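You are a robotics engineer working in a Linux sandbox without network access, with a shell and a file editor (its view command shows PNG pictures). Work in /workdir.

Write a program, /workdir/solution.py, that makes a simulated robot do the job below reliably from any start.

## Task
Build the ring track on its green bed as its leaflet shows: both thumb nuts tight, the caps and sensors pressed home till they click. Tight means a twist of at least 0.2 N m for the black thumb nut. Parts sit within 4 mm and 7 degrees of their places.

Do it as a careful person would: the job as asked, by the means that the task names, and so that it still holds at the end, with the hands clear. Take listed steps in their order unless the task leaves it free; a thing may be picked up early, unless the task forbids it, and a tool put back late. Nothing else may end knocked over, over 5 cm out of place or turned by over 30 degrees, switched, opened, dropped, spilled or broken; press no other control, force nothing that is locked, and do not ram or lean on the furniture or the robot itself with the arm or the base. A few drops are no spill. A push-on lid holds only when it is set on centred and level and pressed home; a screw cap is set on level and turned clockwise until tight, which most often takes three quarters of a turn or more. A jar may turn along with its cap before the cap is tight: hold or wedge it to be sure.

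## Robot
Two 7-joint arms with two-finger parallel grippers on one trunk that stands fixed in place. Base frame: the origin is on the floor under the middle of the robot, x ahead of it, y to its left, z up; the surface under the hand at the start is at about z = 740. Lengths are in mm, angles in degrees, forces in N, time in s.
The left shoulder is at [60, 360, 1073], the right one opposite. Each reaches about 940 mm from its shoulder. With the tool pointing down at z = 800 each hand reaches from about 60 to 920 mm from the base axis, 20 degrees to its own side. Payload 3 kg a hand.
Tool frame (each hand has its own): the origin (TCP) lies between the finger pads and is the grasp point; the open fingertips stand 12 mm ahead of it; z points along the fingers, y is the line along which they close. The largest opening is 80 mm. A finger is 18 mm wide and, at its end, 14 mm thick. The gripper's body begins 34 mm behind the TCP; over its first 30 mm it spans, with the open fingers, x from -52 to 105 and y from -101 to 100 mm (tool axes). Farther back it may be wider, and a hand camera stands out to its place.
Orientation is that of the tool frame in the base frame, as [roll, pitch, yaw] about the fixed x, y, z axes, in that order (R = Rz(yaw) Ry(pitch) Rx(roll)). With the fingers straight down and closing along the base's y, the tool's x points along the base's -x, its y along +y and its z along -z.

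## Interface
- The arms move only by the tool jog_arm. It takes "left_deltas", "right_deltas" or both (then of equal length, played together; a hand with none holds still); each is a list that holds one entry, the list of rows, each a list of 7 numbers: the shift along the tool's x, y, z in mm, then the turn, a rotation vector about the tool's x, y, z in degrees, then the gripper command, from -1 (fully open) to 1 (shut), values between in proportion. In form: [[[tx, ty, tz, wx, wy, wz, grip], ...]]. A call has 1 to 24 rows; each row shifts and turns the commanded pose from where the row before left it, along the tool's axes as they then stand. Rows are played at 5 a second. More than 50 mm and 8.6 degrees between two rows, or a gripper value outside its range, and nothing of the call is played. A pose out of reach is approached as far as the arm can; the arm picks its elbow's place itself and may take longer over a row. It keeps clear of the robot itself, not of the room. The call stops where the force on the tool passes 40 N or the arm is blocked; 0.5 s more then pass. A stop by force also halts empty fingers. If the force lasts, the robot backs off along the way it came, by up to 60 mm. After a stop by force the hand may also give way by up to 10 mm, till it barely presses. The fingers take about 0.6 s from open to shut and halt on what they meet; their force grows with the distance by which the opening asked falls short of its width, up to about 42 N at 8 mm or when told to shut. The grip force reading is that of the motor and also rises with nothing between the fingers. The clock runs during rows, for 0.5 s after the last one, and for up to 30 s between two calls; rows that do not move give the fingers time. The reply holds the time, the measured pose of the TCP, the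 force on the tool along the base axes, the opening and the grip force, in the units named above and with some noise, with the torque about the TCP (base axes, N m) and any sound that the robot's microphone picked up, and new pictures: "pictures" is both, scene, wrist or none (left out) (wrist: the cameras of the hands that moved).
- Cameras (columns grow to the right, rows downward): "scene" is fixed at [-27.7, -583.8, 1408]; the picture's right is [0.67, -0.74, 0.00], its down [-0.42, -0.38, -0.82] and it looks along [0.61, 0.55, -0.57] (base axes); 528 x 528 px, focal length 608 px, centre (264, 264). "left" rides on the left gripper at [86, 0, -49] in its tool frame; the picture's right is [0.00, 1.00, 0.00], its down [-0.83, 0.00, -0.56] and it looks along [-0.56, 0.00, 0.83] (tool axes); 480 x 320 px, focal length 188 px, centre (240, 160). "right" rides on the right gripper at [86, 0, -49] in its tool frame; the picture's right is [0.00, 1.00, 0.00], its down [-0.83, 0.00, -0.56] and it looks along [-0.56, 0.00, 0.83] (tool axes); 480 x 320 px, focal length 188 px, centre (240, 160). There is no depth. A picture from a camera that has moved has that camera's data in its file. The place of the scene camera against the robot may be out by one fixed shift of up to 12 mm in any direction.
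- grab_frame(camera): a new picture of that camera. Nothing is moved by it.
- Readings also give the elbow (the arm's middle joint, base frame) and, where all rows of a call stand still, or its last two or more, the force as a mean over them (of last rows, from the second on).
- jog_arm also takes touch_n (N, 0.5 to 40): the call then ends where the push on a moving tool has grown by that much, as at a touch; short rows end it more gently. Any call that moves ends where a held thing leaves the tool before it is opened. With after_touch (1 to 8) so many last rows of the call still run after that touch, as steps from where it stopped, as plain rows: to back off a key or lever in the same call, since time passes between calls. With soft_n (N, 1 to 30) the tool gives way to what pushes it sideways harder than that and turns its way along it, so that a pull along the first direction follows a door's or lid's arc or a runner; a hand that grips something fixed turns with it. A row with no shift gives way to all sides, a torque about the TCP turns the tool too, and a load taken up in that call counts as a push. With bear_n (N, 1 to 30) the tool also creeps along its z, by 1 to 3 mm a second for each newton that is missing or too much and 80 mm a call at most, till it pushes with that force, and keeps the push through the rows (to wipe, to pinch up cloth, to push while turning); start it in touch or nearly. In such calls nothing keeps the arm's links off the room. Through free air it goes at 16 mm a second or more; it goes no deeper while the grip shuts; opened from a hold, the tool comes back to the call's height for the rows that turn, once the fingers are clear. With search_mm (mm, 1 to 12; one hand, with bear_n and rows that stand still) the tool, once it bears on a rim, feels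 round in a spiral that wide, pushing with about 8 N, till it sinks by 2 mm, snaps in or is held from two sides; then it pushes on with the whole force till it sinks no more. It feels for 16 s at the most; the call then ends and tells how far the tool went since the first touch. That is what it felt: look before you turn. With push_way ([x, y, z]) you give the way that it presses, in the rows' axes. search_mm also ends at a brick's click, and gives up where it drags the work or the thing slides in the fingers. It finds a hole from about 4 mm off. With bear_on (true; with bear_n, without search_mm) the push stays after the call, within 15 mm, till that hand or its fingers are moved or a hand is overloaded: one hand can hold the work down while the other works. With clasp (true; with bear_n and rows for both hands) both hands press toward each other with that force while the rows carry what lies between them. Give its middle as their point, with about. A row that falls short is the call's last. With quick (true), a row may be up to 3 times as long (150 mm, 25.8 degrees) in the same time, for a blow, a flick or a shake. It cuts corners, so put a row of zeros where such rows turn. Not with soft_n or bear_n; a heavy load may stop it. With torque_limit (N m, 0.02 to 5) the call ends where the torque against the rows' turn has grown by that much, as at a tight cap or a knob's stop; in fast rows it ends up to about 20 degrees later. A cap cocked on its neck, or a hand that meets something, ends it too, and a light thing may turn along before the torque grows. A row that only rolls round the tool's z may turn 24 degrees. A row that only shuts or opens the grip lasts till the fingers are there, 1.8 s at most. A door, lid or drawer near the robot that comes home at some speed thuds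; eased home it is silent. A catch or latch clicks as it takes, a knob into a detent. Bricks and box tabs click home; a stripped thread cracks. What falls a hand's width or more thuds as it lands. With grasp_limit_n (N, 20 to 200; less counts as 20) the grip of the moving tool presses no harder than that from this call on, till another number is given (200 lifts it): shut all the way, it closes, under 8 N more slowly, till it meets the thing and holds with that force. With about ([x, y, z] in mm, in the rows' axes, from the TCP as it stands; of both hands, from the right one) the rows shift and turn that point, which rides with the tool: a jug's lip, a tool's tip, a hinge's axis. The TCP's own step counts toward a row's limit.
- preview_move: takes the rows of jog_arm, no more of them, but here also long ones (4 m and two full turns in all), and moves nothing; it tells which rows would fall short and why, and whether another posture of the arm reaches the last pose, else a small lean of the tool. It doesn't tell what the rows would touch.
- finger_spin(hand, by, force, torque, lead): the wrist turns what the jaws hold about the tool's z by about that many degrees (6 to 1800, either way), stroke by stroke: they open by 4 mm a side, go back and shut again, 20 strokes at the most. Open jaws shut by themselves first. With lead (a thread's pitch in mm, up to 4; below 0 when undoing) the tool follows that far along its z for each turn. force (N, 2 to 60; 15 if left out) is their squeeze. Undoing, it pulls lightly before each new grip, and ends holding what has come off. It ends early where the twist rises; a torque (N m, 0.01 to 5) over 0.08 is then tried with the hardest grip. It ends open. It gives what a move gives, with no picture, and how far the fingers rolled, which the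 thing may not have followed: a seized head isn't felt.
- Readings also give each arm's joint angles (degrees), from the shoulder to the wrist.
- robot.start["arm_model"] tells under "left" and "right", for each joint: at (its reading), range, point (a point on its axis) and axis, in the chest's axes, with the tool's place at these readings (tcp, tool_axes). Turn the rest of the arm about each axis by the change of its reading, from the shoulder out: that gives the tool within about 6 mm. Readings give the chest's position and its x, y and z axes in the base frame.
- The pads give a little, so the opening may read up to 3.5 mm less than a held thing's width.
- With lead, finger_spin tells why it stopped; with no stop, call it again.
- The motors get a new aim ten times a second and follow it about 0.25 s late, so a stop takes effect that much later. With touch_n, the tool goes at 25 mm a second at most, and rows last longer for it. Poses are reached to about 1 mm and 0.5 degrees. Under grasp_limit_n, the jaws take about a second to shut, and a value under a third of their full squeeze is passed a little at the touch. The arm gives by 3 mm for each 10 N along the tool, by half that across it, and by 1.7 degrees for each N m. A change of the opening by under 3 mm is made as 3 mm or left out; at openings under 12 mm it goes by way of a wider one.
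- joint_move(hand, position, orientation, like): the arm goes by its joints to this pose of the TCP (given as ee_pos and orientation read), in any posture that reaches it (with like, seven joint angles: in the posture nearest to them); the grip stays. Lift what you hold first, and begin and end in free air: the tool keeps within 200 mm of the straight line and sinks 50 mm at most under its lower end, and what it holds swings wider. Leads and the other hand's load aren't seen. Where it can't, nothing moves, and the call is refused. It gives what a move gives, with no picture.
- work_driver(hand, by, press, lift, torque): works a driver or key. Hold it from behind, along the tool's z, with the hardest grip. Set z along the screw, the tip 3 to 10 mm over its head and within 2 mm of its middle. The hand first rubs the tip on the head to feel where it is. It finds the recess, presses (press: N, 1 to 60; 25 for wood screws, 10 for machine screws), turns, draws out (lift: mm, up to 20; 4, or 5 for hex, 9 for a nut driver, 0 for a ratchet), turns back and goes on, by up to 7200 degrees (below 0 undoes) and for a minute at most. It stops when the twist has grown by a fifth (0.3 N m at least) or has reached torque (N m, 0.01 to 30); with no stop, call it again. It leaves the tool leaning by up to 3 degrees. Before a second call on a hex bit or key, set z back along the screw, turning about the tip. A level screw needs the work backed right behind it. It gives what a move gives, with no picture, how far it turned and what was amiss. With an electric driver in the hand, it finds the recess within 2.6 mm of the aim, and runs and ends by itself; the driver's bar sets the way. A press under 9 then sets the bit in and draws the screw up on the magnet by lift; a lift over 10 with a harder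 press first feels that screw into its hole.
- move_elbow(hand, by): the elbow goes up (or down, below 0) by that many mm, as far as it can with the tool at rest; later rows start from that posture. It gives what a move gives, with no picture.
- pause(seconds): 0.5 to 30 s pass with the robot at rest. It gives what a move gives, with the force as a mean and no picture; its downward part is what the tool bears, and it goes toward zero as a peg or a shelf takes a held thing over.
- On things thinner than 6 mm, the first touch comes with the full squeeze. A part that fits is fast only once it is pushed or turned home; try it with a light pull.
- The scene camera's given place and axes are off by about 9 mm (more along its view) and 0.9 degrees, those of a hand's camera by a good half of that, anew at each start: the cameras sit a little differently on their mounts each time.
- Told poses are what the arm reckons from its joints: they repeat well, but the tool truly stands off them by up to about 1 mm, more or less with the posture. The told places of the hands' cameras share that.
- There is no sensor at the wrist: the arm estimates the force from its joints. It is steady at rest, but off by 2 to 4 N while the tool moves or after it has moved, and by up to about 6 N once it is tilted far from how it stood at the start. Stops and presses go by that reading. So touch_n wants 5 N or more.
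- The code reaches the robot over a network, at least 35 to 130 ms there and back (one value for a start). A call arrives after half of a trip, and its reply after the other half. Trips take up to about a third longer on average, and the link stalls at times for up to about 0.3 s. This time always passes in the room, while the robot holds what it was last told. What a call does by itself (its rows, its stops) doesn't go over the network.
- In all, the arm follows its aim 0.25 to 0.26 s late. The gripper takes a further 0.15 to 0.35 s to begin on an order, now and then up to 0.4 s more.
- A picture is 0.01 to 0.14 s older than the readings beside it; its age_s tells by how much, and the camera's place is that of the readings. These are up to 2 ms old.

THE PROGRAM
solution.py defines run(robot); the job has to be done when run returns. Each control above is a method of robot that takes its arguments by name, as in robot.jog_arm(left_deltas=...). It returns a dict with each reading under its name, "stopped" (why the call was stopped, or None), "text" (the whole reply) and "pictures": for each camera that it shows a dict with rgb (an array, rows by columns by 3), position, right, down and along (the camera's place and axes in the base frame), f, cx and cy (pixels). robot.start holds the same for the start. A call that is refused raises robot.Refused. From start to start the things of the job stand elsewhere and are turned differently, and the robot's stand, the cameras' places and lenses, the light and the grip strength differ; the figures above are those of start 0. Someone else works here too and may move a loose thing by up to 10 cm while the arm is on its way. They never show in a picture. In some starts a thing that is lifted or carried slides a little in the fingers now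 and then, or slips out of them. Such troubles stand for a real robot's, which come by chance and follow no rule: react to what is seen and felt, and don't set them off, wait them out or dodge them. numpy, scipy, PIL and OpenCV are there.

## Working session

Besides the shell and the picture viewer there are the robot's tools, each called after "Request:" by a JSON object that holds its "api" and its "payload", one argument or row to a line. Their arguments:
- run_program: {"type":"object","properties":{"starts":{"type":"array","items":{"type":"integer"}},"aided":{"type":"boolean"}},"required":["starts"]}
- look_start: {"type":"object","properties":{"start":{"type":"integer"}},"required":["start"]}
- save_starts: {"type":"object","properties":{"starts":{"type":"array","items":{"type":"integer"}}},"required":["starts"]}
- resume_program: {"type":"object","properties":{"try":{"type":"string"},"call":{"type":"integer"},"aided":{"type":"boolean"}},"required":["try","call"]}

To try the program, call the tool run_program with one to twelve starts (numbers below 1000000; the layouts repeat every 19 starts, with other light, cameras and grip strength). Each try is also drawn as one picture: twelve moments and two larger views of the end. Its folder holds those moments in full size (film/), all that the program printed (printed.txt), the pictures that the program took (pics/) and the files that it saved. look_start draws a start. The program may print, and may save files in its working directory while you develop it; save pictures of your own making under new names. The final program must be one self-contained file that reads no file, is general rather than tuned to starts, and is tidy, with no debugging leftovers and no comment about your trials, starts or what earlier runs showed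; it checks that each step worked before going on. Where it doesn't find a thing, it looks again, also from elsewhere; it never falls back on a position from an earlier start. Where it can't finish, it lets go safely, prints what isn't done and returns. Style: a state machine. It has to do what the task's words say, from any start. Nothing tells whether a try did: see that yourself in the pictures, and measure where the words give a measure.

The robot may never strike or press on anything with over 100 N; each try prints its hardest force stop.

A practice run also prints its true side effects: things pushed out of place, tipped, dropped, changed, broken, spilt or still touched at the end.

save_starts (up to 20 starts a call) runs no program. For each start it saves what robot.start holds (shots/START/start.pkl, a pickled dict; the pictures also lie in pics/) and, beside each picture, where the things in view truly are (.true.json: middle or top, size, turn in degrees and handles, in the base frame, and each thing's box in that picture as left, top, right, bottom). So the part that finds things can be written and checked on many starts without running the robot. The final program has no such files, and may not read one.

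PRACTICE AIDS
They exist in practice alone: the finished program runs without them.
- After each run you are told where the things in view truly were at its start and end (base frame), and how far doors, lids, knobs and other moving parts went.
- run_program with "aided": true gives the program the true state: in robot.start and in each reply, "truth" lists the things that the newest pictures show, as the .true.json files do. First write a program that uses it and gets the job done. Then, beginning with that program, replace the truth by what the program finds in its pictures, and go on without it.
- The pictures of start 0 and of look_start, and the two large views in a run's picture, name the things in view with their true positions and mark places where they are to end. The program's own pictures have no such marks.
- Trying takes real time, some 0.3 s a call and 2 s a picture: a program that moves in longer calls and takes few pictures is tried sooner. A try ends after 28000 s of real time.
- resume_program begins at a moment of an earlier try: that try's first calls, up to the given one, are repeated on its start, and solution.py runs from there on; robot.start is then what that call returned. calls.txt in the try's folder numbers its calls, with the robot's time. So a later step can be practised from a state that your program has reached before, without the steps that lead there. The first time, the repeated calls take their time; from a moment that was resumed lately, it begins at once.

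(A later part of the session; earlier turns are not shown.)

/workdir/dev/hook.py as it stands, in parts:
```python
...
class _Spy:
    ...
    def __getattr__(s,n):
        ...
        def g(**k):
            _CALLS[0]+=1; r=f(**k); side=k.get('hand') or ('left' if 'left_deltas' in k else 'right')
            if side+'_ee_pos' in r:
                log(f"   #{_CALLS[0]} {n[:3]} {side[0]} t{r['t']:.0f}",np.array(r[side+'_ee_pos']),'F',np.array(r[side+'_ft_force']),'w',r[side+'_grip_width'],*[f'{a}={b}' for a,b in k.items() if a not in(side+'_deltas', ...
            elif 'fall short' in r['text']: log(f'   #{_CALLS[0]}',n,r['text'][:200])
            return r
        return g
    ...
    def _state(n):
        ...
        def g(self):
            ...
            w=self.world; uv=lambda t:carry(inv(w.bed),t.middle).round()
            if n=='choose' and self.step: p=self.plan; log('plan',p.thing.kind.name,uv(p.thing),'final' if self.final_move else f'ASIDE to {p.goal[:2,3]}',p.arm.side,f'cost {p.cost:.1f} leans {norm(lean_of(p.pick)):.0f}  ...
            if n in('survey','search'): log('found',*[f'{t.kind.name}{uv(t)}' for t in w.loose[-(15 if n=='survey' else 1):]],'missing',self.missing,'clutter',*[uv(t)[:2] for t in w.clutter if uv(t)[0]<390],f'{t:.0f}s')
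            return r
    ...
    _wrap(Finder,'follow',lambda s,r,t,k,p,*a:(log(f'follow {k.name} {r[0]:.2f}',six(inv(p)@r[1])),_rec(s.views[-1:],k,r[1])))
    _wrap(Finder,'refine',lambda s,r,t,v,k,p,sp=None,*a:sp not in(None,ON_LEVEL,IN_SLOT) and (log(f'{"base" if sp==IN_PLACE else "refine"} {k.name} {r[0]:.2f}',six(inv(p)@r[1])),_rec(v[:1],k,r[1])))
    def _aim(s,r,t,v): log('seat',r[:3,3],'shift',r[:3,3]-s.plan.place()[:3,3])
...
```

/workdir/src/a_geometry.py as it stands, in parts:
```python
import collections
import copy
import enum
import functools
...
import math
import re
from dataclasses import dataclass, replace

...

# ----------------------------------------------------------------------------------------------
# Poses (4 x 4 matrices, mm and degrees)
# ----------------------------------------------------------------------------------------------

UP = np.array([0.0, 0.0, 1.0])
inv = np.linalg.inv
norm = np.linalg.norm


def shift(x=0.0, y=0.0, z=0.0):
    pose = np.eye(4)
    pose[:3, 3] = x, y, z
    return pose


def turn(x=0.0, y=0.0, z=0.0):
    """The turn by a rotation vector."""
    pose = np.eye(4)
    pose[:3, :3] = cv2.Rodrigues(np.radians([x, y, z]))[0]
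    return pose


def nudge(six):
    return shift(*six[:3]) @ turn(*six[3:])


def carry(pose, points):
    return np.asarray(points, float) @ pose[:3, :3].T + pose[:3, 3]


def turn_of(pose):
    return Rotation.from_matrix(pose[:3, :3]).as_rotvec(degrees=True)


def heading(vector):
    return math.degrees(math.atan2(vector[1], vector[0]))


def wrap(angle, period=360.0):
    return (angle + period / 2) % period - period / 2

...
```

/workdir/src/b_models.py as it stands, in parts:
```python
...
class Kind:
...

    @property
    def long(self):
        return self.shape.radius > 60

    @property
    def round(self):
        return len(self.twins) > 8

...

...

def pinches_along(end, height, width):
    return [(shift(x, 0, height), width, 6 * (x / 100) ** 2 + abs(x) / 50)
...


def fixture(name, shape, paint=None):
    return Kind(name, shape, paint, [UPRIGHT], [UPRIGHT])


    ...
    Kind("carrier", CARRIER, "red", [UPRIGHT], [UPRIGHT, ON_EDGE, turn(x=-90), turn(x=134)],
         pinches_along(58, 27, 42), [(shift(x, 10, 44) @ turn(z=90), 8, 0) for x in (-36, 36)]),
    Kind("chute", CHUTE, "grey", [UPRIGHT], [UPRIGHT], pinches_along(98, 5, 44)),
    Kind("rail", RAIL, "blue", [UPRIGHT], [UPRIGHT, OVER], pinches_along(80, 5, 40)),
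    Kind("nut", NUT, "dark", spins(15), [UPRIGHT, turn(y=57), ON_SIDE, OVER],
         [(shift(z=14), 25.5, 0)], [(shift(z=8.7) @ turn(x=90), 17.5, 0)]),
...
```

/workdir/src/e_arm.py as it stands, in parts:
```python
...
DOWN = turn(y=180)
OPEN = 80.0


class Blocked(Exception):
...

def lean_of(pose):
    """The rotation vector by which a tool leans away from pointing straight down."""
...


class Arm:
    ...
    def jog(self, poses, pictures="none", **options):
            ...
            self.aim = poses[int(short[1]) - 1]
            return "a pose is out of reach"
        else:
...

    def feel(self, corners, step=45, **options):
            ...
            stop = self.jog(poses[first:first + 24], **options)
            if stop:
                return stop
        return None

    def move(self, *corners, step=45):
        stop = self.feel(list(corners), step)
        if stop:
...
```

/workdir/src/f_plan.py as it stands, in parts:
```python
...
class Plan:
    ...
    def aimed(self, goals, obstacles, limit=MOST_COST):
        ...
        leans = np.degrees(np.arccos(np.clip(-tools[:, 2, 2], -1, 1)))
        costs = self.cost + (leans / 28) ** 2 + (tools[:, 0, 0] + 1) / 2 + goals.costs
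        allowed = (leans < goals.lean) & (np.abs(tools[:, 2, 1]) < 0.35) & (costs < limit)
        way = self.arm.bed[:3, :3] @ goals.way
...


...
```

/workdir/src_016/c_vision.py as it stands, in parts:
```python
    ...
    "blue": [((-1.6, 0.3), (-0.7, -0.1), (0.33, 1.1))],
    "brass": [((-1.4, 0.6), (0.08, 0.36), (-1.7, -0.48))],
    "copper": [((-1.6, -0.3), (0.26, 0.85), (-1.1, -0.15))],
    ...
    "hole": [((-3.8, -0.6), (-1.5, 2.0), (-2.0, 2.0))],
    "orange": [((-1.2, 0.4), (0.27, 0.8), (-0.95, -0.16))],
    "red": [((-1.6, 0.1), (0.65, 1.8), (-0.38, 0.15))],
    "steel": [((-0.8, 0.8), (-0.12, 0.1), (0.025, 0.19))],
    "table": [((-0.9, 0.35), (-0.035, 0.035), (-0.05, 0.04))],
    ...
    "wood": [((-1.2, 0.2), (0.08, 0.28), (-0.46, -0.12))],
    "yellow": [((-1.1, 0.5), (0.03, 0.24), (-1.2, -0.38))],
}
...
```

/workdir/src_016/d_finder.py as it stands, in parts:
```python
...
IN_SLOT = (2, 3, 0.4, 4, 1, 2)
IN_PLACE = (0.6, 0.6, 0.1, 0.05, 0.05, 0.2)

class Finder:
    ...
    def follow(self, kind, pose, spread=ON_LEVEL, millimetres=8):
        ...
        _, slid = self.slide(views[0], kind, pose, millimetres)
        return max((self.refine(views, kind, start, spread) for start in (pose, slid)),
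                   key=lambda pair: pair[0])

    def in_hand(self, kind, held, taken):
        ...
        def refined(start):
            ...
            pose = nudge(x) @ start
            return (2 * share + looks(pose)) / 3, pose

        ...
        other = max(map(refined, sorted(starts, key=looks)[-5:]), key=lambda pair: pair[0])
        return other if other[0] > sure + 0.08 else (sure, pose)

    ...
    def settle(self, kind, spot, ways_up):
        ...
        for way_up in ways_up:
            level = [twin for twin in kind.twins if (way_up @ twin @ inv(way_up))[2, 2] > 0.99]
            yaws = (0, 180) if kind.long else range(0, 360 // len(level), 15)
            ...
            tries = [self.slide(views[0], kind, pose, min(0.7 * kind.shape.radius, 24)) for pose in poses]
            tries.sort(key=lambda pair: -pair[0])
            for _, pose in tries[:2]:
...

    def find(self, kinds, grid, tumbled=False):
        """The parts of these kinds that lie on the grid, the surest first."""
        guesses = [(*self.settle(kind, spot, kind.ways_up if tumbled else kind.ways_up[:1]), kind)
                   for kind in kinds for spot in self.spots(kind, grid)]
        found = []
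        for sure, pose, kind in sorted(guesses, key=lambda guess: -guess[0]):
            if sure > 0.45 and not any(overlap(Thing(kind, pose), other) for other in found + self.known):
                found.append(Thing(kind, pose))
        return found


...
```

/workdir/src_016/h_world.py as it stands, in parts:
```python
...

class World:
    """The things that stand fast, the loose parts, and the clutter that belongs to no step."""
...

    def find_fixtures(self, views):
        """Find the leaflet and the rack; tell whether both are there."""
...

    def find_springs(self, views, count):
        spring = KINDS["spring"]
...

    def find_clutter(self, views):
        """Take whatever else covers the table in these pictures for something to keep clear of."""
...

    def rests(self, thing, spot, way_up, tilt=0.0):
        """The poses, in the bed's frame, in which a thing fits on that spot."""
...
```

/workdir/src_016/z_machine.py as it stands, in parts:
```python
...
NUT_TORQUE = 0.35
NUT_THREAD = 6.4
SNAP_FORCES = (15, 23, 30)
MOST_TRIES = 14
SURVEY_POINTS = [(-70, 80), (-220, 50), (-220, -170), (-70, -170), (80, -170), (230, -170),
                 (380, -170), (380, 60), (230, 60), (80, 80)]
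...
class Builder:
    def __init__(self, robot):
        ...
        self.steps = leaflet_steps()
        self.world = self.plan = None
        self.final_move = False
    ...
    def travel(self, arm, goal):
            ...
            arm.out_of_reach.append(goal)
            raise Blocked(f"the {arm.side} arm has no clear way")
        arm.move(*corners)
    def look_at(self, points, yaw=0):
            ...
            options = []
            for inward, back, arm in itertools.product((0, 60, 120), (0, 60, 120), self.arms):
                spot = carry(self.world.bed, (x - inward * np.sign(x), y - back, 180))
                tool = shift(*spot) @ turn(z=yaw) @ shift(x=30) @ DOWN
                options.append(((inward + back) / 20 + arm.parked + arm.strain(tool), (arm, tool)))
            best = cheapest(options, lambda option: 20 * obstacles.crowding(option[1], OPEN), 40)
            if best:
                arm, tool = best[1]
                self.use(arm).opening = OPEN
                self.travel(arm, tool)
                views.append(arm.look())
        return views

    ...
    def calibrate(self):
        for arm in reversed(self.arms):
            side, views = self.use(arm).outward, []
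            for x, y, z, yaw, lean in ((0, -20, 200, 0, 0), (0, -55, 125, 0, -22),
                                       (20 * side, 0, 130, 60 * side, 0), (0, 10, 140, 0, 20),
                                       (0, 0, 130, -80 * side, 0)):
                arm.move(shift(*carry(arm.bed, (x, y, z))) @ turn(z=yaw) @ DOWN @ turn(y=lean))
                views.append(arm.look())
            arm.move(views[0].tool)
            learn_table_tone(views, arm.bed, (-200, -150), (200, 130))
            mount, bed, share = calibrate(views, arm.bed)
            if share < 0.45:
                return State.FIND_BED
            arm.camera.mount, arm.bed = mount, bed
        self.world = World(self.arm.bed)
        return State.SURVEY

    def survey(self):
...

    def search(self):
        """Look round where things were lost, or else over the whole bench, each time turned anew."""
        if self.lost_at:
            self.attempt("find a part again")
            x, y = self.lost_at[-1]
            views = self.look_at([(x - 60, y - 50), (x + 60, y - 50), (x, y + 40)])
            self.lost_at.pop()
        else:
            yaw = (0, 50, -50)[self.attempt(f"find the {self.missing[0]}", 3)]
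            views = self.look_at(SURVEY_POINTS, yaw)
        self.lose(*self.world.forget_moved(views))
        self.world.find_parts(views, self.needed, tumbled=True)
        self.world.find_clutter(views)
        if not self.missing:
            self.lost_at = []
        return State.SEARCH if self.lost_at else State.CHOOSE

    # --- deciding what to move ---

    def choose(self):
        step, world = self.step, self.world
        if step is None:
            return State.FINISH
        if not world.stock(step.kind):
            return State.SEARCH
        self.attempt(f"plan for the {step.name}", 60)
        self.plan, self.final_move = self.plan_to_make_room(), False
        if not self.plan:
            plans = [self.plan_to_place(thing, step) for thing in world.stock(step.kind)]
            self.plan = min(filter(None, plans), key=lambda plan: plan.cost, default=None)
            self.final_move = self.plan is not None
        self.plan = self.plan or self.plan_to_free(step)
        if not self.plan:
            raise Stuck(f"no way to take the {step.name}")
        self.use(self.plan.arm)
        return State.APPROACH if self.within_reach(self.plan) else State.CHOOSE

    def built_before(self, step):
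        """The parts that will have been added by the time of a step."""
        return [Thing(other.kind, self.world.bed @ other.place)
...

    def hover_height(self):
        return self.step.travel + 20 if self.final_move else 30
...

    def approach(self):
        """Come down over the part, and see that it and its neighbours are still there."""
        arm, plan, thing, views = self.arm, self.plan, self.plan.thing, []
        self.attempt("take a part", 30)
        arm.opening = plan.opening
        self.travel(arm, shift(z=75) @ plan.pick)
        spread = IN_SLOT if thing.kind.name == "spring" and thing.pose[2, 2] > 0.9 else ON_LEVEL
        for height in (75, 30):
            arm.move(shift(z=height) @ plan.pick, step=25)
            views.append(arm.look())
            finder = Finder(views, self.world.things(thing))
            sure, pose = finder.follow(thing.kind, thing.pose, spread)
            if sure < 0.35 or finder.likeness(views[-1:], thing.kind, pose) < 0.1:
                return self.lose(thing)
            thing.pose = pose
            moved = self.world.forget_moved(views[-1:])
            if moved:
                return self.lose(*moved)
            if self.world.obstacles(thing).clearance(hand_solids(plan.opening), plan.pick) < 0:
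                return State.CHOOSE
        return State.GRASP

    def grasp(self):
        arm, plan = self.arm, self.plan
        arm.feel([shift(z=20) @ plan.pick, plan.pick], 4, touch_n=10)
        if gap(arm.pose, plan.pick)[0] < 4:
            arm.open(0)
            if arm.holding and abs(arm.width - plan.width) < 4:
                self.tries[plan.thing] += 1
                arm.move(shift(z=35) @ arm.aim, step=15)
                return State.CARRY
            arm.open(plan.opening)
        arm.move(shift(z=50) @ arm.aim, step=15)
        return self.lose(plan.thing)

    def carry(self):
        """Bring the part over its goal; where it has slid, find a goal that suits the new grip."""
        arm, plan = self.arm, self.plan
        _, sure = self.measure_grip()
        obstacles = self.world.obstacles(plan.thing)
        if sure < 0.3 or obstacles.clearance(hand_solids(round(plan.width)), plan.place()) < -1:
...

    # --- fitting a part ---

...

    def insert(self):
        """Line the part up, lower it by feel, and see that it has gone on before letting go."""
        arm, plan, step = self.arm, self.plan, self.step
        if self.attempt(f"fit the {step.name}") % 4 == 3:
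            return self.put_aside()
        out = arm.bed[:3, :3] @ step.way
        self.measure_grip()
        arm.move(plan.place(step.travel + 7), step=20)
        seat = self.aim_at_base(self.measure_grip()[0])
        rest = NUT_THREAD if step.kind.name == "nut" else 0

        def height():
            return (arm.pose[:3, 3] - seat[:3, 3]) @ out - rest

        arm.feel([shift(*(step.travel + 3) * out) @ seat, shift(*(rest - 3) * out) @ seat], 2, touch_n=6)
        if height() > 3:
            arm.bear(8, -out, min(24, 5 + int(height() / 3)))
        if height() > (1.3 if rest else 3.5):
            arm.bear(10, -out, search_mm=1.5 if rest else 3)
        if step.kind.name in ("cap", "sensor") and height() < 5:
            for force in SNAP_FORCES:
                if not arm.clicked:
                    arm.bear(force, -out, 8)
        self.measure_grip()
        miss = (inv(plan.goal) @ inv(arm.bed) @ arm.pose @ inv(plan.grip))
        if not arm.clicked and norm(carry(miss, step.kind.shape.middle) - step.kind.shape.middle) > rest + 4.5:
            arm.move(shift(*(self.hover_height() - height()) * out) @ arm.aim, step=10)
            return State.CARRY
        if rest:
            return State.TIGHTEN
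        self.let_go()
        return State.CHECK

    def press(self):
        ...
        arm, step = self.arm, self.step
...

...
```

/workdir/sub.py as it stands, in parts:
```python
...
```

View /workdir/v/a.png

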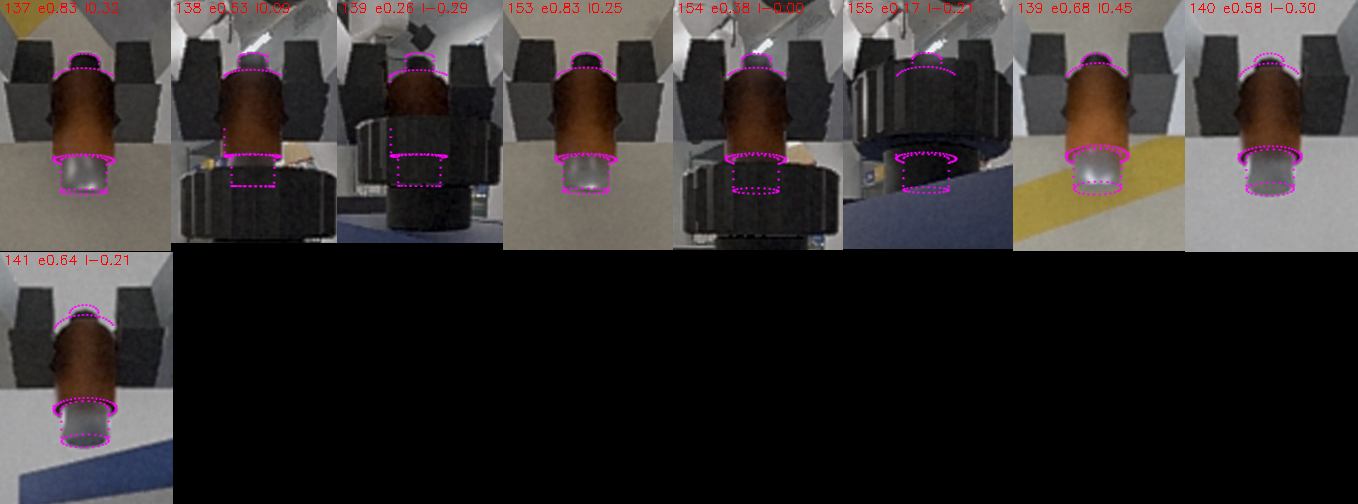

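```bash
cd /workdir && python - <<'EOF'
from sub import *
sub('c','"orange": [((-1.2, 0.4)','"orange": [((-1.9, 0.4)')
sub('c','"brass": [((-1.4, 0.6)','"brass": [((-1.8, 0.6)')
sub('c','"yellow": [((-1.1, 0.5)','"yellow": [((-1.5, 0.5)')
sub('c','"steel": [((-0.8, 0.8)','"steel": [((-1.1, 0.8)')
between('b','def pinches_along','def fixture','''def pinches_at(distances, height, width):
    """Pinches across a long part, at these distances to either side of its middle."""
    return [(shift(x, 0, height), width, 6 * (x / 100) ** 2 + abs(x) / 50)
            for x in sorted({side * distance for distance in distances for side in (-1, 1)})]


''')
sub('b','''         pinches_along(58, 27, 42), [(shift(x, 10, 44) @ turn(z=90), 8, 0) for x in (-36, 36)]),''',
'''         pinches_at(range(0, 60, 14), 27, 42),
         [(shift(x, 10, 44) @ turn(z=90), 8, 5) for x in (-36, 36)]),''')
sub('b','[UPRIGHT], pinches_along(98, 5, 44)),','[UPRIGHT],\n         pinches_at(range(0, 61, 15), 5, 44), pinches_at((75, 88, 100), 5, 44)),')
sub('b','[UPRIGHT, OVER], pinches_along(80, 5, 40)),','[UPRIGHT, OVER],\n         pinches_at(range(0, 61, 15), 5, 40), pinches_at((72, 83), 5, 40)),')
for w in ('18','12.6','17.5','13.8','33'): sub('b',f'turn(x=90), {w}, 0)',f'turn(x=90), {w}, 3)')
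# ---------------- finder
sub('d','IN_PLACE =','ASKEW = (4, 4, 4, 10, 10, 12)\nIN_PLACE =')
sub('d','''            return (2 * share + looks(pose)) / 3, pose''','''            return (2 * share + max(looks(pose), 0)) / 3, pose''')
sub('d','''        return other if other[0] > sure + 0.08 else (sure, pose)''','''        if other[0] > max(sure + 0.08, 0.5):
            return other
        return sure, pose if sure > 0.35 else held''')
sub('d','''    def find(self, kinds, grid, tumbled=False):
        """The parts of these kinds that lie on the grid, the surest first."""
        guesses = [(*self.settle(kind, spot, kind.ways_up if tumbled else kind.ways_up[:1]), kind)
                   for kind in kinds for spot in self.spots(kind, grid)]
        found = []
        for sure, pose, kind in sorted(guesses, key=lambda guess: -guess[0]):
            if sure > 0.45 and not any(overlap(Thing(kind, pose), other) for other in found + self.known):
                found.append(Thing(kind, pose))
        return found
''','''    def climb(self, views, kind, pose):
        """Shift and tip a part for as long as that makes it cover its paint better."""
        best = self.likeness(views, kind, pose)
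        sight = unit(carry(pose, kind.shape.middle) - views[0].pose[:3, 3])
        for size in (6, 6, 6, 3, 3, 1.5):
            angle = min(math.degrees(1.5 * size / kind.shape.radius), 4 * size)
            middle = shift(*kind.shape.middle)
            for sign, axis in itertools.product((1, -1), np.vstack([sight, np.eye(3)])):
                for other in (shift(*sign * size * axis) @ pose,
                              pose @ middle @ turn(*sign * angle * axis) @ inv(middle)):
                    best, pose = max((best, pose), (self.likeness(views, kind, other), other), key=score)
        return pose

    def settle_anyhow(self, kind, spot):
        """Like settle, for a part that may lie any way up, or lean on something."""
        level = sorted((self.settle(kind, spot, [way_up]) for way_up in kind.ways_up), key=score)
        best = level[-1]
        for _, pose in level[-2:]:
            if pose is not None and propped(Thing(kind, pose), self.known, 12):
                views = self.best_views(kind, pose, 3)
                pose = self.climb(views, kind, pose)
                sure, pose = self.refine(views, kind, pose, ASKEW, (5, 4, 3, 2, 1.5))
                if propped(Thing(kind, pose), self.known, 3):
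                    best = max(best, (sure - 0.05, pose), key=score)
        return best

    def find(self, kinds, grids, strayed):
        """The parts of these kinds that lie on the grids' levels, the surest first."""
        guesses, found = [], []
        for kind, grid in itertools.product(kinds, grids):
            for spot in self.spots(kind, grid):
                if not strayed:
                    guesses.append((*self.settle(kind, spot, kind.ways_up[:1]), kind))
                elif grid is grids[0] or propped(Thing(kind, kind.lying(spot, kind.ways_up[0])), self.known, 5):
                    guesses.append((*self.settle_anyhow(kind, spot), kind))
        for sure, pose, kind in sorted(guesses, key=score, reverse=True):
            thing = Thing(kind, pose, strayed)
            if sure > 0.5 and not any(overlap(thing, other) for other in found + self.known):
                found.append(thing)
        return found


def propped(thing, others, distance):
    """Whether a thing comes that near to one of the others."""
    points = carry(thing.pose, thing.kind.shape.points[::2])
    return any(solid.distance(carry(inv(pose), points)).min() < distance
               for solid, pose in bodies_of(other for other in others if norm(other.middle - thing.middle)
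                                            < other.kind.shape.radius + thing.kind.shape.radius + distance))
''')
s=open('src/d_finder.py').read()
s=s.replace('key=lambda pair: pair[0]','key=score').replace('tries.sort(key=lambda pair: -pair[0])','tries.sort(key=score, reverse=True)')
s=s.replace('''for start in (pose, slid)),
                   key=score)''','for start in (pose, slid)), key=score)')
s=s.replace('''            level = [twin for twin in kind.twins if (way_up @ twin @ inv(way_up))[2, 2] > 0.99]''','''            level = [twin for twin in kind.twins if (way_up @ twin @ inv(way_up))[2, 2] > 0.999]''')
open('src/d_finder.py','w').write(s)
sub('c','key=lambda pair: pair[0]','key=score'); sub('f','key=lambda pair: pair[0]','key=score')
sub('a','norm = np.linalg.norm\n','norm = np.linalg.norm\nscore = operator.itemgetter(0)\n'); sub('a','import re\n','import operator\nimport re\n')
# ---------------- world
between('h','    def find_springs','    def find_clutter','''    def find_at(self, views, kind, places, count):
        """Look for parts at these poses, till there are that many of the kind."""
        for place in places:
            others = [thing for thing in self.things() if thing.kind is kind]
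            if len(self.stock(kind)) < count and all(gap(place, other.pose)[0] > 15 for other in others):
                sure, pose = Finder(views, self.things()).follow(kind, place, IN_SLOT, 4)
                if sure > 0.33 and gap(pose, place)[0] < 8:
                    self.loose.append(Thing(kind, pose))

    def find_parts(self, views, needed, strayed):
        """Look for parts till there are as many of each kind as needed says."""
        slots = [self.named("rack").pose @ slot for slot in RACK_SLOTS]
        self.find_at(views, KINDS["spring"], slots, needed["spring"])
        grids = [self.grid(height) for height in (LEVELS if strayed else LEVELS[:1])]
        for names in (("carrier", "chute", "rail", "coil", "spring"),
                      ("weight", "cap", "nut", "stop", "sensor")):
            kinds = [KINDS[name] for name in names if len(self.stock(KINDS[name])) < needed[name]]
            if any(kind.paint == "dark" for kind in kinds):
                kinds.append(KINDS["roller"])
            for thing in Finder(views, self.things()).find(kinds, grids, strayed):
                if len(self.stock(thing.kind)) < needed[thing.kind.name]:
                    self.loose.append(thing)

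''')
sub('h','class World:','LEVELS = (0, 10, 20, 32, 46, 60, 103, 113, 122)\n\n\nclass World:')
between('h','    def rests(',None,'''    def rests(self, thing, spot, way_up):
        """The turned spots, in the bed's frame, on which a thing fits when it lies that way up."""
        obstacles, kind = self.obstacles(thing), thing.kind
        level = sum((way_up @ twin @ inv(way_up))[2, 2] > 0.999 for twin in kind.twins)
        for yaw in range(0, 360 // level, 30):
            pose = kind.lying(spot @ turn(z=yaw), way_up)
            if ((carry(pose, kind.shape.corners)[:, :2] > BENCH_LOW).all()
                    and obstacles.clearance(kind.shape.bodies, self.bed @ pose) >= 10):
                yield spot @ turn(z=yaw)


''')
open('src/i_planner.py','w').write('''# ----------------------------------------------------------------------------------------------
# Deciding what to move next
# ----------------------------------------------------------------------------------------------

# A part that is let go tipped by this much drops onto its face.
TIPS = [UPRIGHT, turn(y=15), turn(y=-15), turn(x=15), turn(x=-15)]


class Planner:
    def __init__(self, world, arms, steps):
        self.world, self.arms, self.steps = world, arms, steps
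        self.vetted = set()

    def obstacles_at(self, step, *without):
        """What will be in the way by the time of a step."""
        earlier = [other for other in self.steps[:self.steps.index(step)] if not other.done]
        used = [thing for other in earlier if other.kind is not step.kind
                for thing in self.world.stock(other.kind)]
        built = [Thing(other.kind, self.world.bed @ other.place) for other in earlier]
        return self.world.obstacles(*without, *used, more=built)

    def last_step(self, thing):
        return [step for step in self.steps if step.kind is thing.kind][-1]

    def place(self, step):
        """A plan to bring a part straight to the step's place, or None."""
        plans = [Picker(thing, self.arms, self.world.obstacles(thing)).plan(step.goals, exact=True)
                 for thing in self.world.stock(step.kind)]
        return min(filter(None, plans), key=lambda plan: plan.cost, default=None)

    def goals_on(self, thing, spot, way_up, outlook=True):
        """The ways to lay a thing down there. With outlook, each costs what its next move will."""
        kind, poses, costs = thing.kind, [], []
        for rest in self.world.rests(thing, spot, way_up):
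            cost = self.cost_from(thing, rest, way_up) if outlook else 0
            for tip, twin in itertools.product(TIPS, kind.twins):
                poses.append(kind.lying(rest, tip @ way_up) @ twin)
                costs.append(cost + 10 * (tip is not UPRIGHT))
        return Goals(poses, UP, 48, np.array(costs))

    def cost_from(self, thing, rest, way_up):
        kind, step = thing.kind, self.last_step(thing)
        laid = Thing(kind, self.world.bed @ kind.lying(rest, way_up))
        picker = Picker(laid, self.arms, self.obstacles_at(step, thing))
        plan = picker.plan(step.goals, exact=True)
        if not plan and way_up is not kind.ways_up[0]:
            plan = picker.plan(self.goals_on(thing, rest, kind.ways_up[0], outlook=False))
        return plan.cost / 2 if plan else math.inf

    def shift(self, thing):
        """A plan to lay a thing on a free spot, as near to its usual way up as can be, or None."""
        for rough in (False, True):
            picker = Picker(thing, self.arms, self.world.obstacles(thing), rough)
            if not picker.first():
                continue
            for way_up, spot in itertools.product(thing.kind.ways_up, self.world.free_spots(thing)):
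                plan = (picker.plan(self.goals_on(thing, spot, way_up, outlook=False))
                        and picker.plan(self.goals_on(thing, spot, way_up)))
                if plan:
                    return plan
        return None

    def lay_down(self, plan):
        """The plan for a part in the hand, changed so that it goes to a free spot; or None."""
        thing, obstacles = plan.thing, self.world.obstacles(plan.thing)
        plans = (replace(plan, cost=0).aimed(self.goals_on(thing, spot, way_up, outlook=False), obstacles)
                 for way_up, spot in itertools.product(thing.kind.ways_up, self.world.free_spots(thing)))
        return next(filter(None, plans), None)

    def free(self, thing, waiting=()):
        """A plan to shift a thing, or else a neighbour that keeps the hand from it; or None."""
        plan = self.shift(thing)
        if plan or len(waiting) > 1:
            return plan
        bare = self.world.obstacles(*(set(self.world.loose) - set(waiting)))
        wish = Picker(thing, self.arms, bare).first() or Picker(thing, self.arms, bare, rough=True).first()
        return wish and self.clear(wish.pick, wish.opening, (*waiting, thing))

    def clear(self, tool, opening, waiting):
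        """A plan to take a loose thing out of the way of a hand with that pose, or None."""
        near = [(Obstacles([thing], -math.inf).crowding(tool, opening), thing)
                for thing in self.world.loose if thing not in waiting]
        plans = (self.free(thing, waiting) for cost, thing in sorted(near, key=score, reverse=True) if cost > 1)
        return next(filter(None, plans), None)

    def make_room(self, step):
        """A plan to move a part that would be walled in by the time it is needed, or None."""
        for thing in self.world.loose:
            if thing.kind is not step.kind and thing not in self.vetted:
                now = Picker(thing, self.arms, self.world.obstacles(*self.world.loose))
                later = Picker(thing, self.arms, self.obstacles_at(self.last_step(thing), *self.world.loose))
                near = np.less(np.abs(carry(inv(self.world.bed), thing.middle)[:2]), (230, 180)).all()
                plan = near and not later.first(8) and (now.first(8) or not later.first()) and self.free(thing)
                if plan:
                    return plan
                self.vetted.add(thing)
        return None

    def prepare(self, step):
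        """A plan that brings the step nearer when its part can't go straight to its place."""
        stock = self.world.stock(step.kind)
        for thing in stock:
            plan = self.free(thing)
            if plan:
                return plan
        bare = self.world.obstacles(*self.world.loose)
        handy = Thing(step.kind, self.world.bed @ step.kind.lying(shift(y=-130), step.kind.ways_up[0]))
        wish = Picker(handy, self.arms, bare).plan(step.goals, exact=True)
        return wish and self.clear(wish.place(), wish.opening, stock)


''')
EOF
```

```text
(no output)
```

```bash
cd /workdir && python - <<'EOF'
from sub import *
between('i','    def last_step','    def place(','''    def steps_for(self, thing):
        return [step for step in self.steps if step.kind is thing.kind and not step.done]

''')
sub('i','kind, step = thing.kind, self.last_step(thing)','kind, step = thing.kind, self.steps_for(thing)[0]')
between('i','    def make_room',None,'''    def will_be_walled_in(self, thing):
        if np.greater(np.abs(carry(inv(self.world.bed), thing.middle)[:2]), (230, 180)).any():
            return False
        now = Picker(thing, self.arms, self.world.obstacles(*self.world.loose))
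        later = Picker(thing, self.arms, self.obstacles_at(self.steps_for(thing)[-1], *self.world.loose))
        return not later.first(8) and (now.first(8) or not later.first(14))

    def make_room(self, step):
        """A plan to move a part that would be hard to take by the time it is needed, or None."""
        for thing in self.world.loose:
            if thing.kind is not step.kind and thing not in self.vetted:
                plan = self.will_be_walled_in(thing) and self.free(thing)
                if plan:
                    return plan
                self.vetted.add(thing)
        return None

    def prepare(self, step):
        """A plan that brings the step nearer when its part can't go straight to its place."""
        stock, bare = self.world.stock(step.kind), self.world.obstacles(*self.world.loose)
        for thing in stock:
            wish = Picker(thing, self.arms, bare).plan(step.goals, exact=True)
            plan = wish and (self.clear(wish.place(), wish.opening, [thing])
                             or self.clear(wish.pick, wish.opening, [thing])) or self.free(thing)
            if plan:
                return plan
        handy = Thing(step.kind, self.world.bed @ step.kind.lying(shift(y=-130), step.kind.ways_up[0]))
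        wish = Picker(handy, self.arms, bare).plan(step.goals, exact=True)
        return wish and self.clear(wish.place(), wish.opening, stock)


''')
# ---------------- machine
sub('z','NUT_THREAD = 6.4','NUT_THREAD = 7.6')
sub('z','''SURVEY_POINTS =''','''BED_VIEWS = [(0, -20, 200, 0, 0), (0, -55, 125, 0, -18), (20, 0, 130, 50, 0), (0, 10, 140, 0, 18),
             (0, 0, 130, -80, 0)]
SURVEY_POINTS =''')
sub('z','self.world = self.plan = None','self.world = self.planner = self.plan = None')
sub('z','''            for inward, back, arm in itertools.product((0, 60, 120), (0, 60, 120), self.arms):
                spot = carry(self.world.bed, (x - inward * np.sign(x), y - back, 180))
                tool = shift(*spot) @ turn(z=yaw) @ shift(x=30) @ DOWN
                options.append(((inward + back) / 20 + arm.parked + arm.strain(tool), (arm, tool)))
            best = cheapest(options, lambda option: 20 * obstacles.crowding(option[1], OPEN), 40)
            if best:
                arm, tool = best[1]
                self.use(arm).opening = OPEN
                self.travel(arm, tool)
                views.append(arm.look())
''','''            for inward, back, arm in itertools.product((0, 60, 120, 180), (0, 60, 120), self.arms):
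                spot = carry(self.world.bed, (x - inward * np.sign(x), y - back, 180))
                tool = shift(*spot) @ turn(z=yaw) @ shift(x=30) @ DOWN
                options.append(((inward + back) / 20 + arm.parked + arm.strain(tool), (arm, tool)))
            best = cheapest(options, lambda option: 20 * obstacles.crowding(option[1], OPEN), 40)
            if best:
                arm, tool = best[1]
                self.use(arm).opening = OPEN
                with contextlib.suppress(OutOfReach):
                    self.travel(arm, tool)
                views.append(arm.look())
''')
sub('a','import copy\n','import contextlib\nimport copy\n')
sub('e','''def lean_of(''','''class OutOfReach(Blocked):
    """The arm can't get to a pose."""


def lean_of(''')
sub('e','''        if stop:
            if "reach" in stop:
                self.out_of_reach.append(corners[-1])
                self.feel([self.pose])
            raise Blocked(f"the {self.side} arm was stopped: {stop}")
''','''        if stop:
            raise Blocked(f"the {self.side} arm was stopped: {stop}")
''')
sub('e','''            if stop:
                return stop
        return None''','''            if stop == SHORT:
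                self.out_of_reach.append(corners[-1])
                self.jog(self.path([self.aim, self.pose])[:24])
                raise OutOfReach(f"the {self.side} arm fell short")
            if stop:
                return stop
        return None''')
sub('e','return "a pose is out of reach"','return SHORT')
sub('e','OPEN = 80.0\n','OPEN = 80.0\nSHORT = "a pose is out of reach"\n')
sub('z','raise Blocked(f"the {arm.side} arm has no clear way")','raise OutOfReach(f"the {arm.side} arm has no clear way")')
between('z','''            side, views = self.use''','''            learn_table_tone(views, arm.bed''','''            side, views = self.use(arm).outward, []
            inward = unit((arm.shoulder - arm.bed[:3, 3]) * (1, 1, 0))
            for x, y, z, yaw, lean in BED_VIEWS:
                tool = shift(*carry(arm.bed, (x * side, y, z))) @ turn(z=yaw * side) @ DOWN @ turn(y=lean)
                back = min(range(0, 241, 20), key=lambda by: by / 50 + arm.strain(shift(*by * inward) @ tool))
                with contextlib.suppress(OutOfReach):
                    arm.move(shift(*back * inward) @ tool)
                views.append(arm.look())
            arm.move(views[0].tool)
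''')
sub('z','''        self.world = World(self.arm.bed)
''','''        self.world = World(self.arm.bed)
        self.planner = Planner(self.world, self.arms, self.steps)
''')
sub('z','tumbled=False','strayed=False')
between('z','    def search(self)','    def hover_height','''    def search(self):
        """Look round where things were lost, or else over the whole bench, each time turned anew."""
        world, step, nearby = self.world, self.step, bool(self.lost_at)
        if nearby:
            self.attempt("find a part again", 30)
            x, y = self.lost_at[-1]
            views = self.look_at([(x - 60, y - 50), (x + 60, y - 50), (x, y + 40)])
            self.lost_at.pop()
        else:
            yaw = (0, 50, -50, 25)[self.attempt("find the missing parts", 4)]
            views = self.look_at(SURVEY_POINTS, yaw)
        self.lose(*world.forget_moved(views))
        world.find_at(views, step.kind, [world.bed @ step.place], self.needed[step.kind.name], 0.5)
        world.find_parts(views, self.needed, strayed=True)
        world.find_clutter(views)
        if not self.missing:
            self.lost_at = []
        return State.SEARCH if self.missing and (nearby or self.lost_at) else State.CHOOSE

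    # --- deciding what to move ---

    def choose(self):
        step = self.step
        if step is None:
            return State.FINISH
        if not self.world.stock(step.kind):
            return State.SEARCH
        early = self.attempt(f"plan for the {step.name}", 60) < 20
        room = early and self.planner.make_room(step)
        direct = not room and self.planner.place(step)
        self.plan, self.final_move = room or direct or self.planner.prepare(step), bool(direct)
        if not self.plan:
            self.attempt(f"find a way to take the {step.name}", 2)
            self.world.clutter = []
            return self.lose(*self.world.stock(step.kind))
        self.use(self.plan.arm)
        return State.APPROACH if self.within_reach(self.plan) else State.CHOOSE

''')
sub('h','def find_at(self, views, kind, places, count):','def find_at(self, views, kind, places, count, enough):')
sub('h','if sure > 0.33 and','if sure > enough and'); sub('h','slots, needed["spring"])','slots, needed["spring"], 0.33)')
between('z','    def approach(self)','    # --- fitting a part','''    def approach(self):
        """Come down over the part, and see that it and its neighbours are still there."""
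        arm, plan, thing, views = self.arm, self.plan, self.plan.thing, []
        self.attempt("take a part", 30)
        arm.opening = plan.opening
        self.travel(arm, shift(z=75) @ plan.pick)
        for height in (75, 30):
            arm.move(shift(z=height) @ plan.pick, step=25)
            views.append(arm.look())
            finder, before = Finder(views, self.world.things(thing)), thing.pose
            sure, pose = finder.follow(thing.kind, thing.pose, self.world.spread_of(thing))
            if thing.strayed and len(views) > 1:
                spot = shift(*thing.middle[:2], thing.corners[:, 2].min()) @ turn(z=heading(pose[:3, 0]))
                other = finder.settle_anyhow(thing.kind, spot)
                sure, pose = other if other[0] > sure + 0.03 else (sure, pose)
                thing.strayed = False
            if sure < 0.35 or finder.likeness(views[-1:], thing.kind, pose) < 0.1:
                return self.lose(thing)
            expected, thing.pose = plan.pick, pose
            moved = self.world.forget_moved(views[-1:])
            if moved:
                return self.lose(*moved)
            if (angle_between(before[2, :3], pose[2, :3]) > 8 or gap(expected, plan.pick)[1] > 30
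                    or self.world.obstacles(thing).clearance(hand_solids(plan.opening), plan.pick) < 0):
                return State.CHOOSE
        return State.GRASP

    def grasp(self):
        arm, plan, step = self.arm, self.plan, self.step
        flat = np.ptp(plan.thing.corners[:, 2]) < 6
        arm.feel([shift(z=20) @ plan.pick, shift(z=-5 * flat) @ plan.pick], 2 if flat else 4,
                 touch_n=6 if flat else 10)
        if gap(arm.pose, plan.pick)[0] < 5:
            arm.open(0)
            if arm.holding and abs(arm.width - plan.width) < 4 + abs(plan.skew) / 5:
                near_place = norm(plan.thing.middle - carry(arm.bed @ step.place, step.kind.shape.middle)) < 20
                lift = (step.travel + 10) * arm.bed[:3, :3] @ step.way if near_place else 35 * UP
                arm.move(shift(*lift) @ arm.aim, step=15)
                return State.CARRY
            arm.open(plan.opening)
        arm.move(shift(z=50) @ arm.aim, step=15)
        return self.lose(plan.thing)

    def carry(self):
        """Bring the part over its goal; where it has slid too far for that, lay it down."""
        arm, plan = self.arm, self.plan
        _, sure = self.measure_grip()
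        if sure < 0.3 or not self.grip_suits():
            return self.put_aside()
        self.travel(arm, plan.place(self.hover_height()))
        return State.INSERT if self.final_move else State.SET_DOWN

    def grip_suits(self):
        """Whether the part can go to its goal as it now sits in the fingers."""
        plan, tool = self.plan, self.plan.place()
        if self.final_move and self.step.kind.name == "nut":
            if norm(plan.grip[:2, 3]) > 1.5 or norm(lean_of(tool)) > 3:
                return False
        obstacles = self.world.obstacles(plan.thing)
        return (self.arm.strain(tool) < math.inf
                and obstacles.clearance(hand_solids(round(plan.width)), tool) > -1)

    def put_aside(self):
        """Carry the held part to a free spot, to take it anew from there."""
        self.attempt("put a part aside")
        plan = self.planner.lay_down(self.plan)
        if plan:
            self.plan, self.final_move = plan, False
        self.travel(self.arm, self.plan.place(self.hover_height()))
        return State.INSERT if self.final_move else State.SET_DOWN

    def set_down(self):
        arm, plan = self.arm, self.plan
        self.measure_grip()
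        arm.feel([plan.place(20), plan.place(-8)], 3, touch_n=6)
        plan.thing.pose = self.world.bed @ plan.goal
        self.let_go()
        return self.lose(plan.thing)

''')
between('z','    def insert(self)','    def tighten','''    def insert(self):
        """Line the part up, lower it by feel, and see that it has gone on before letting go."""
        arm, plan, step = self.arm, self.plan, self.step
        self.measure_grip()
        if self.attempt(f"fit the {step.name}") % 3 == 2 or not self.grip_suits():
            return self.put_aside()
        arm.move(plan.place(step.travel + 7), step=20)
        seat = self.aim_at_base(self.measure_grip()[0])
        out = arm.bed[:3, :3] @ step.way
        rest = NUT_THREAD if step.kind.name == "nut" else 0

        def height():
            return (arm.pose[:3, 3] - seat[:3, 3]) @ out - rest

        arm.clicked = False
        arm.feel([shift(*(step.travel + 3) * out) @ seat, shift(*(rest - 3) * out) @ seat], 2, touch_n=6)
        if height() > 3:
            arm.bear(8, -out, min(24, 5 + int(height() / 3)))
        if height() > (1.3 if rest else 3.5):
            arm.bear(10, -out, search_mm=1.5 if rest else 3)
        if step.snaps and height() < 5:
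            self.press_home(-out)
        if not arm.clicked:
            self.measure_grip()
            middle = step.kind.shape.middle
            if norm(carry(arm.pose @ inv(plan.grip), middle) - carry(arm.bed @ plan.goal, middle)) > rest + 4.5:
                arm.move(shift(*(self.hover_height() - height()) * out) @ arm.aim, step=10)
                return State.CARRY
        if rest:
            return State.TIGHTEN
        self.let_go()
        return State.CHECK

    def press_home(self, way):
        for force in SNAP_FORCES:
            if not self.arm.clicked:
                self.arm.bear(force, way, 8)

    def press(self):
        """Press a part home with the shut fingertips."""
        arm, step = self.arm, self.step
        self.attempt(f"press the {step.name} home", 3)
        grip = shift(z=step.kind.shape.corners[:, 2].max() + 12) @ DOWN
        plan = replace(self.plan, cost=0, grip=grip, width=0).aimed(
            step.goals, self.world.obstacles(self.plan.thing))
        if not plan:
            raise Stuck(f"no room to press the {step.name}")
        arm.open(0)
        self.travel(arm, plan.place(25))
        arm.feel([plan.place()], 3, touch_n=6)
        self.press_home(-UP)
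        arm.move(shift(z=30) @ arm.aim, step=15)
        arm.open(50)
        return State.CHECK

''')
sub('z','if step.kind.name in ("cap", "sensor") and not arm.clicked','if step.snaps and not arm.clicked')
sub('g','''    @property
    def goals''','''    @property
    def snaps(self):
        return self.kind.name in ("cap", "sensor")

    @property
    def goals''')
sub('f','''        costs = self.cost + (leans / 28) ** 2 + (tools[:, 0, 0] + 1) / 2 + goals.costs
''','''        costs = self.cost + goals.costs + (leans / 28) ** 2
        costs += (tools[:, 0, 0] + 1) / 2 + 3 * np.maximum(-tools[:, 2, 0], 0)
''')
# ---------------- hook
sub('dev/hook.py',"            if side+'_ee_pos' in r:\n","            if side+'_ee_pos' in r:\n                _J.write(' '.join(map(str,[_CALLS[0],int(side=='left'),*r[side+'_ee_pos'],*r[side+'_orientation'],*r[side+'_joint angles']]))+'\\n'); _J.flush()\n")
sub('dev/hook.py',"_N=[0];","_J=open('joints.txt','w'); _N=[0];")
sub('dev/hook.py',"sp not in(None,ON_LEVEL,IN_SLOT)","sp not in(None,ON_LEVEL,IN_SLOT,ASKEW)")
sub('dev/hook.py',"if n=='choose' and self.step:","if n=='choose' and self.step and self.plan and r is not State.SEARCH:")
sub('dev/hook.py',"*[f'{t.kind.name}{uv(t)}' for t in","*[f'{t.kind.name}{uv(t)}'+(f' tilt{angle_between(t.pose[:3,2],UP):.0f}' if n=='search' else '') for t in")
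sub('h','''    def find_fixtures(''','''    def spread_of(self, thing):
        """How far a loose thing's pose may be out."""
        kind = thing.kind
        if kind.name == "spring" and thing.pose[2, 2] > 0.9:
            return IN_SLOT
        level = min(kind.tilt_between(way_up, thing.pose) for way_up in kind.ways_up) < 2
        return ON_LEVEL if level and thing.corners[:, 2].min() < self.table + 2 else ASKEW

    def find_fixtures(''')
EOF
cat > dev/t_plan.py <<'EOF'
# offline planning of whole jobs. usage: t_plan.py layouts... [rN = random moves seed]
exec(open('/workdir/dev/off.py').read())
NM={k:v.lower() for k,v in NAMES.items()}
class R: pass
def make(s,seed=None):
    r=R(); r.start=pickle.load(open(f'shots/{s}/start.pkl','rb')); arms=[Arm(r,'left'),Arm(r,'right')]; bed=true_bed(s); w=World(bed); rng=np.random.default_rng(s if seed is None else seed)
    for a in arms: a.bed=bed; a.aim=shift(300,430*a.outward,1030)@DOWN
    lf=[t for t in truth(s) if 'ring track leaflet' in t['name']]
    L=shift(lf[0]['centre'][0]-95,lf[0]['centre'][1],740)@turn(z=lf[0]['yaw']) if lf else bed@shift(0,160)
    w.fast+=[Thing(KINDS['leaflet'],L),Thing(KINDS['rack'],bed@shift(178,0))]
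    for t in truth(s):
        if t['name'] in NM:
            k=KINDS[NM[t['name']]]; spot=shift(*t['centre'][:2],740)@turn(z=t['yaw']+(90 if k.name=='sensor' else 0))
            w.loose.append(Thing(k,shift(z=6)@spot if k.name=='spring' else k.lying(spot,k.ways_up[0])))
    steps=leaflet_steps()
    def drop(k,c,rad,tumble=False):
        while True:
            p=c+rng.uniform(-rad,rad,2); T=k.lying(bed@shift(*p)@turn(z=rng.uniform(0,360)),k.ways_up[rng.integers(len(k.ways_up)) if tumble and k.name!='rail' else 0]); C=carry(inv(bed)@T,k.shape.corners)[:,:2]
            if (C>BENCH_LOW).all() and (C<(430,230)).all() and w.obstacles().clearance(k.shape.bodies,T)>3: w.loose.append(Thing(k,T)); return
            rad+=.2
    for n,c in collections.Counter(st.kind.name for st in steps).items():
        while len(w.stock(KINDS[n]))<c: drop(KINDS[n],np.array([50,0]),250)
    return w,arms,steps,drop,rng
def job(s,seed=None,verbose=False):
    w,arms,steps,drop,rng=make(s,seed); P=Planner(w,arms,steps); t0=time.time(); out=[]; uv=lambda p:str(carry(inv(w.bed),p)[:2].round().astype(int).tolist())
    for st in steps:
        fell=seed is not None and rng.random()<.3
        if fell:
            t=w.stock(st.kind)[0]; w.loose.remove(t); drop(t.kind,carry(inv(w.bed),t.middle)[:2]*rng.uniform(.3,1),50,True)
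        for i in range(12):
            t1=time.time(); room=P.make_room(st); direct=not room and P.place(st); p=room or direct or P.prepare(st)
            if not p: out.append(f'STUCK {st.name} '+' '.join(uv(t.middle)+f't{angle_between(t.pose[:3,2],UP):.0f} h{heading(t.pose[:3,2] if t.pose[2,2]<.9 else t.pose[:3,0]):.0f}' for t in w.stock(st.kind))+f' {time.time()-t1:.0f}s'); direct=True; th=w.stock(st.kind)[0]
            else:
                th=p.thing; a=p.arm; r1=w.obstacles().route(a,a.aim,shift(z=75)@p.pick,hand_solids(p.opening)); r2=w.obstacles(th).route(a,shift(z=35)@p.pick,p.place(st.travel+20 if direct else 30),p.loaded_hand)
                if not(r1 and r2): out.append(f'noroute{1 if not r1 else 2} {th.kind.name}{uv(th.middle)}'); a.out_of_reach.append(p.pick if not r1 else p.place()); continue
                if verbose or not direct or p.cost>20: out.append(f"{'room' if room else 'place' if direct else 'prep'}:{th.kind.name}{uv(th.middle)}t{angle_between(th.pose[:3,2],UP):.0f} c{p.cost:.0f} L{norm(lean_of(p.pick)):.0f}/{norm(lean_of(p.place())):.0f} {time.time()-t1:.0f}s")
            if direct: w.loose.remove(th); w.fast.append(Thing(st.kind,w.bed@st.place)); st.done=True; break
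            k=th.kind; wu=min(k.ways_up,key=lambda u:k.tilt_between(u,p.goal)); g=p.goal; best=min(((wu@tw)[2,:3] for tw in k.twins),key=lambda u:angle_between(u,g[2,:3])); up=g[:3,:3]@best
            Rr=turn(*unit(np.cross(up,UP))*angle_between(up,UP))@g; Rr[:3,3]=0; m=carry(g,k.shape.middle); w.loose.remove(th); w.loose.append(Thing(k,w.bed@k.lying(shift(*m[:2]),Rr)))
        else: out.append('LOOP '+st.name); th=w.stock(st.kind)[0]; w.loose.remove(th); w.fast.append(Thing(st.kind,w.bed@st.place)); st.done=True
        for a in arms: a.out_of_reach=[]
    print(s,seed or '',f'{time.time()-t0:.0f}s',' | '.join(out),flush=True)
if __name__=='__main__':
    for a in sys.argv[1:]: job(*map(int,a.split(':')))
EOF
(timeout 570 python dev/t_plan.py 0 2 4 6 8 10 12 14 16 18 > /tmp/a.txt 2>&1 &  timeout 570 python dev/t_plan.py 1 3 5 7 9 11 13 15 17 > /tmp/b.txt 2>&1; wait); cat /tmp/a.txt /tmp/b.txt
```

```text
0  20s room:sensor[-49, 64]t90 c13 L0/0 15s | prep:carrier[-75, 113]t0 c6 L0/0 1s
2  8s 
4  23s room:nut[52, 75]t0 c4 L0/0 2s | room:nut[142, 46]t0 c8 L0/0 1s | prep:sensor[5, -133]t90 c9 L0/0 7s | prep:sensor[-4, 79]t90 c12 L0/0 6s
6  15s prep:sensor[-68, -85]t90 c12 L10/10 6s
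8  7s prep:carrier[-24, 100]t0 c6 L0/0 2s
10  7s 
12  8s prep:nut[137, 76]t0 c10 L10/10 1s
14  35s room:cap[-19, 75]t0 c18 L30/30 10s | prep:nut[343, 31]t0 c4 L0/0 1s | prep:stop[223, 62]t0 c5 L0/0 2s | prep:sensor[-136, 96]t90 c15 L10/18 10s | STUCK right sensor [88, 141]t90 h130 8s
16  14s prep:cap[235, 170]t0 c7 L20/20 1s | prep:sensor[155, 122]t90 c14 L20/20 6s
18  12s room:sensor[-132, 30]t90 c13 L0/0 6s
1  44s room:carrier[-140, 21]t0 c4 L0/0 11s | room:sensor[-105, -44]t90 c19 L15/15 25s
3  14s prep:nut[132, 114]t0 c7 L10/10 1s | prep:sensor[-61, 98]t90 c11 L10/10 6s
5  21s room:sensor[149, 123]t90 c16 L30/30 8s | prep:sensor[201, 120]t90 c13 L0/0 7s
7  6s 
9  16s room:stop[116, -60]t0 c6 L15/15 4s | prep:sensor[-92, 116]t90 c16 L10/10 5s
11  13s prep:nut[132, -50]t0 c7 L20/20 1s | place:sensor[379, 5]t90 c21 L30/60 0s | prep:sensor[153, 139]t90 c11 L10/10 6s
13  19s room:stop[90, 70]t0 c4 L0/0 2s | prep:sensor[-148, 92]t90 c10 L0/0 5s | prep:sensor[228, 132]t90 c14 L10/5 5s
15  7s 
17  6s prep:nut[-80, 107]t0 c5 L10/10 1s
```

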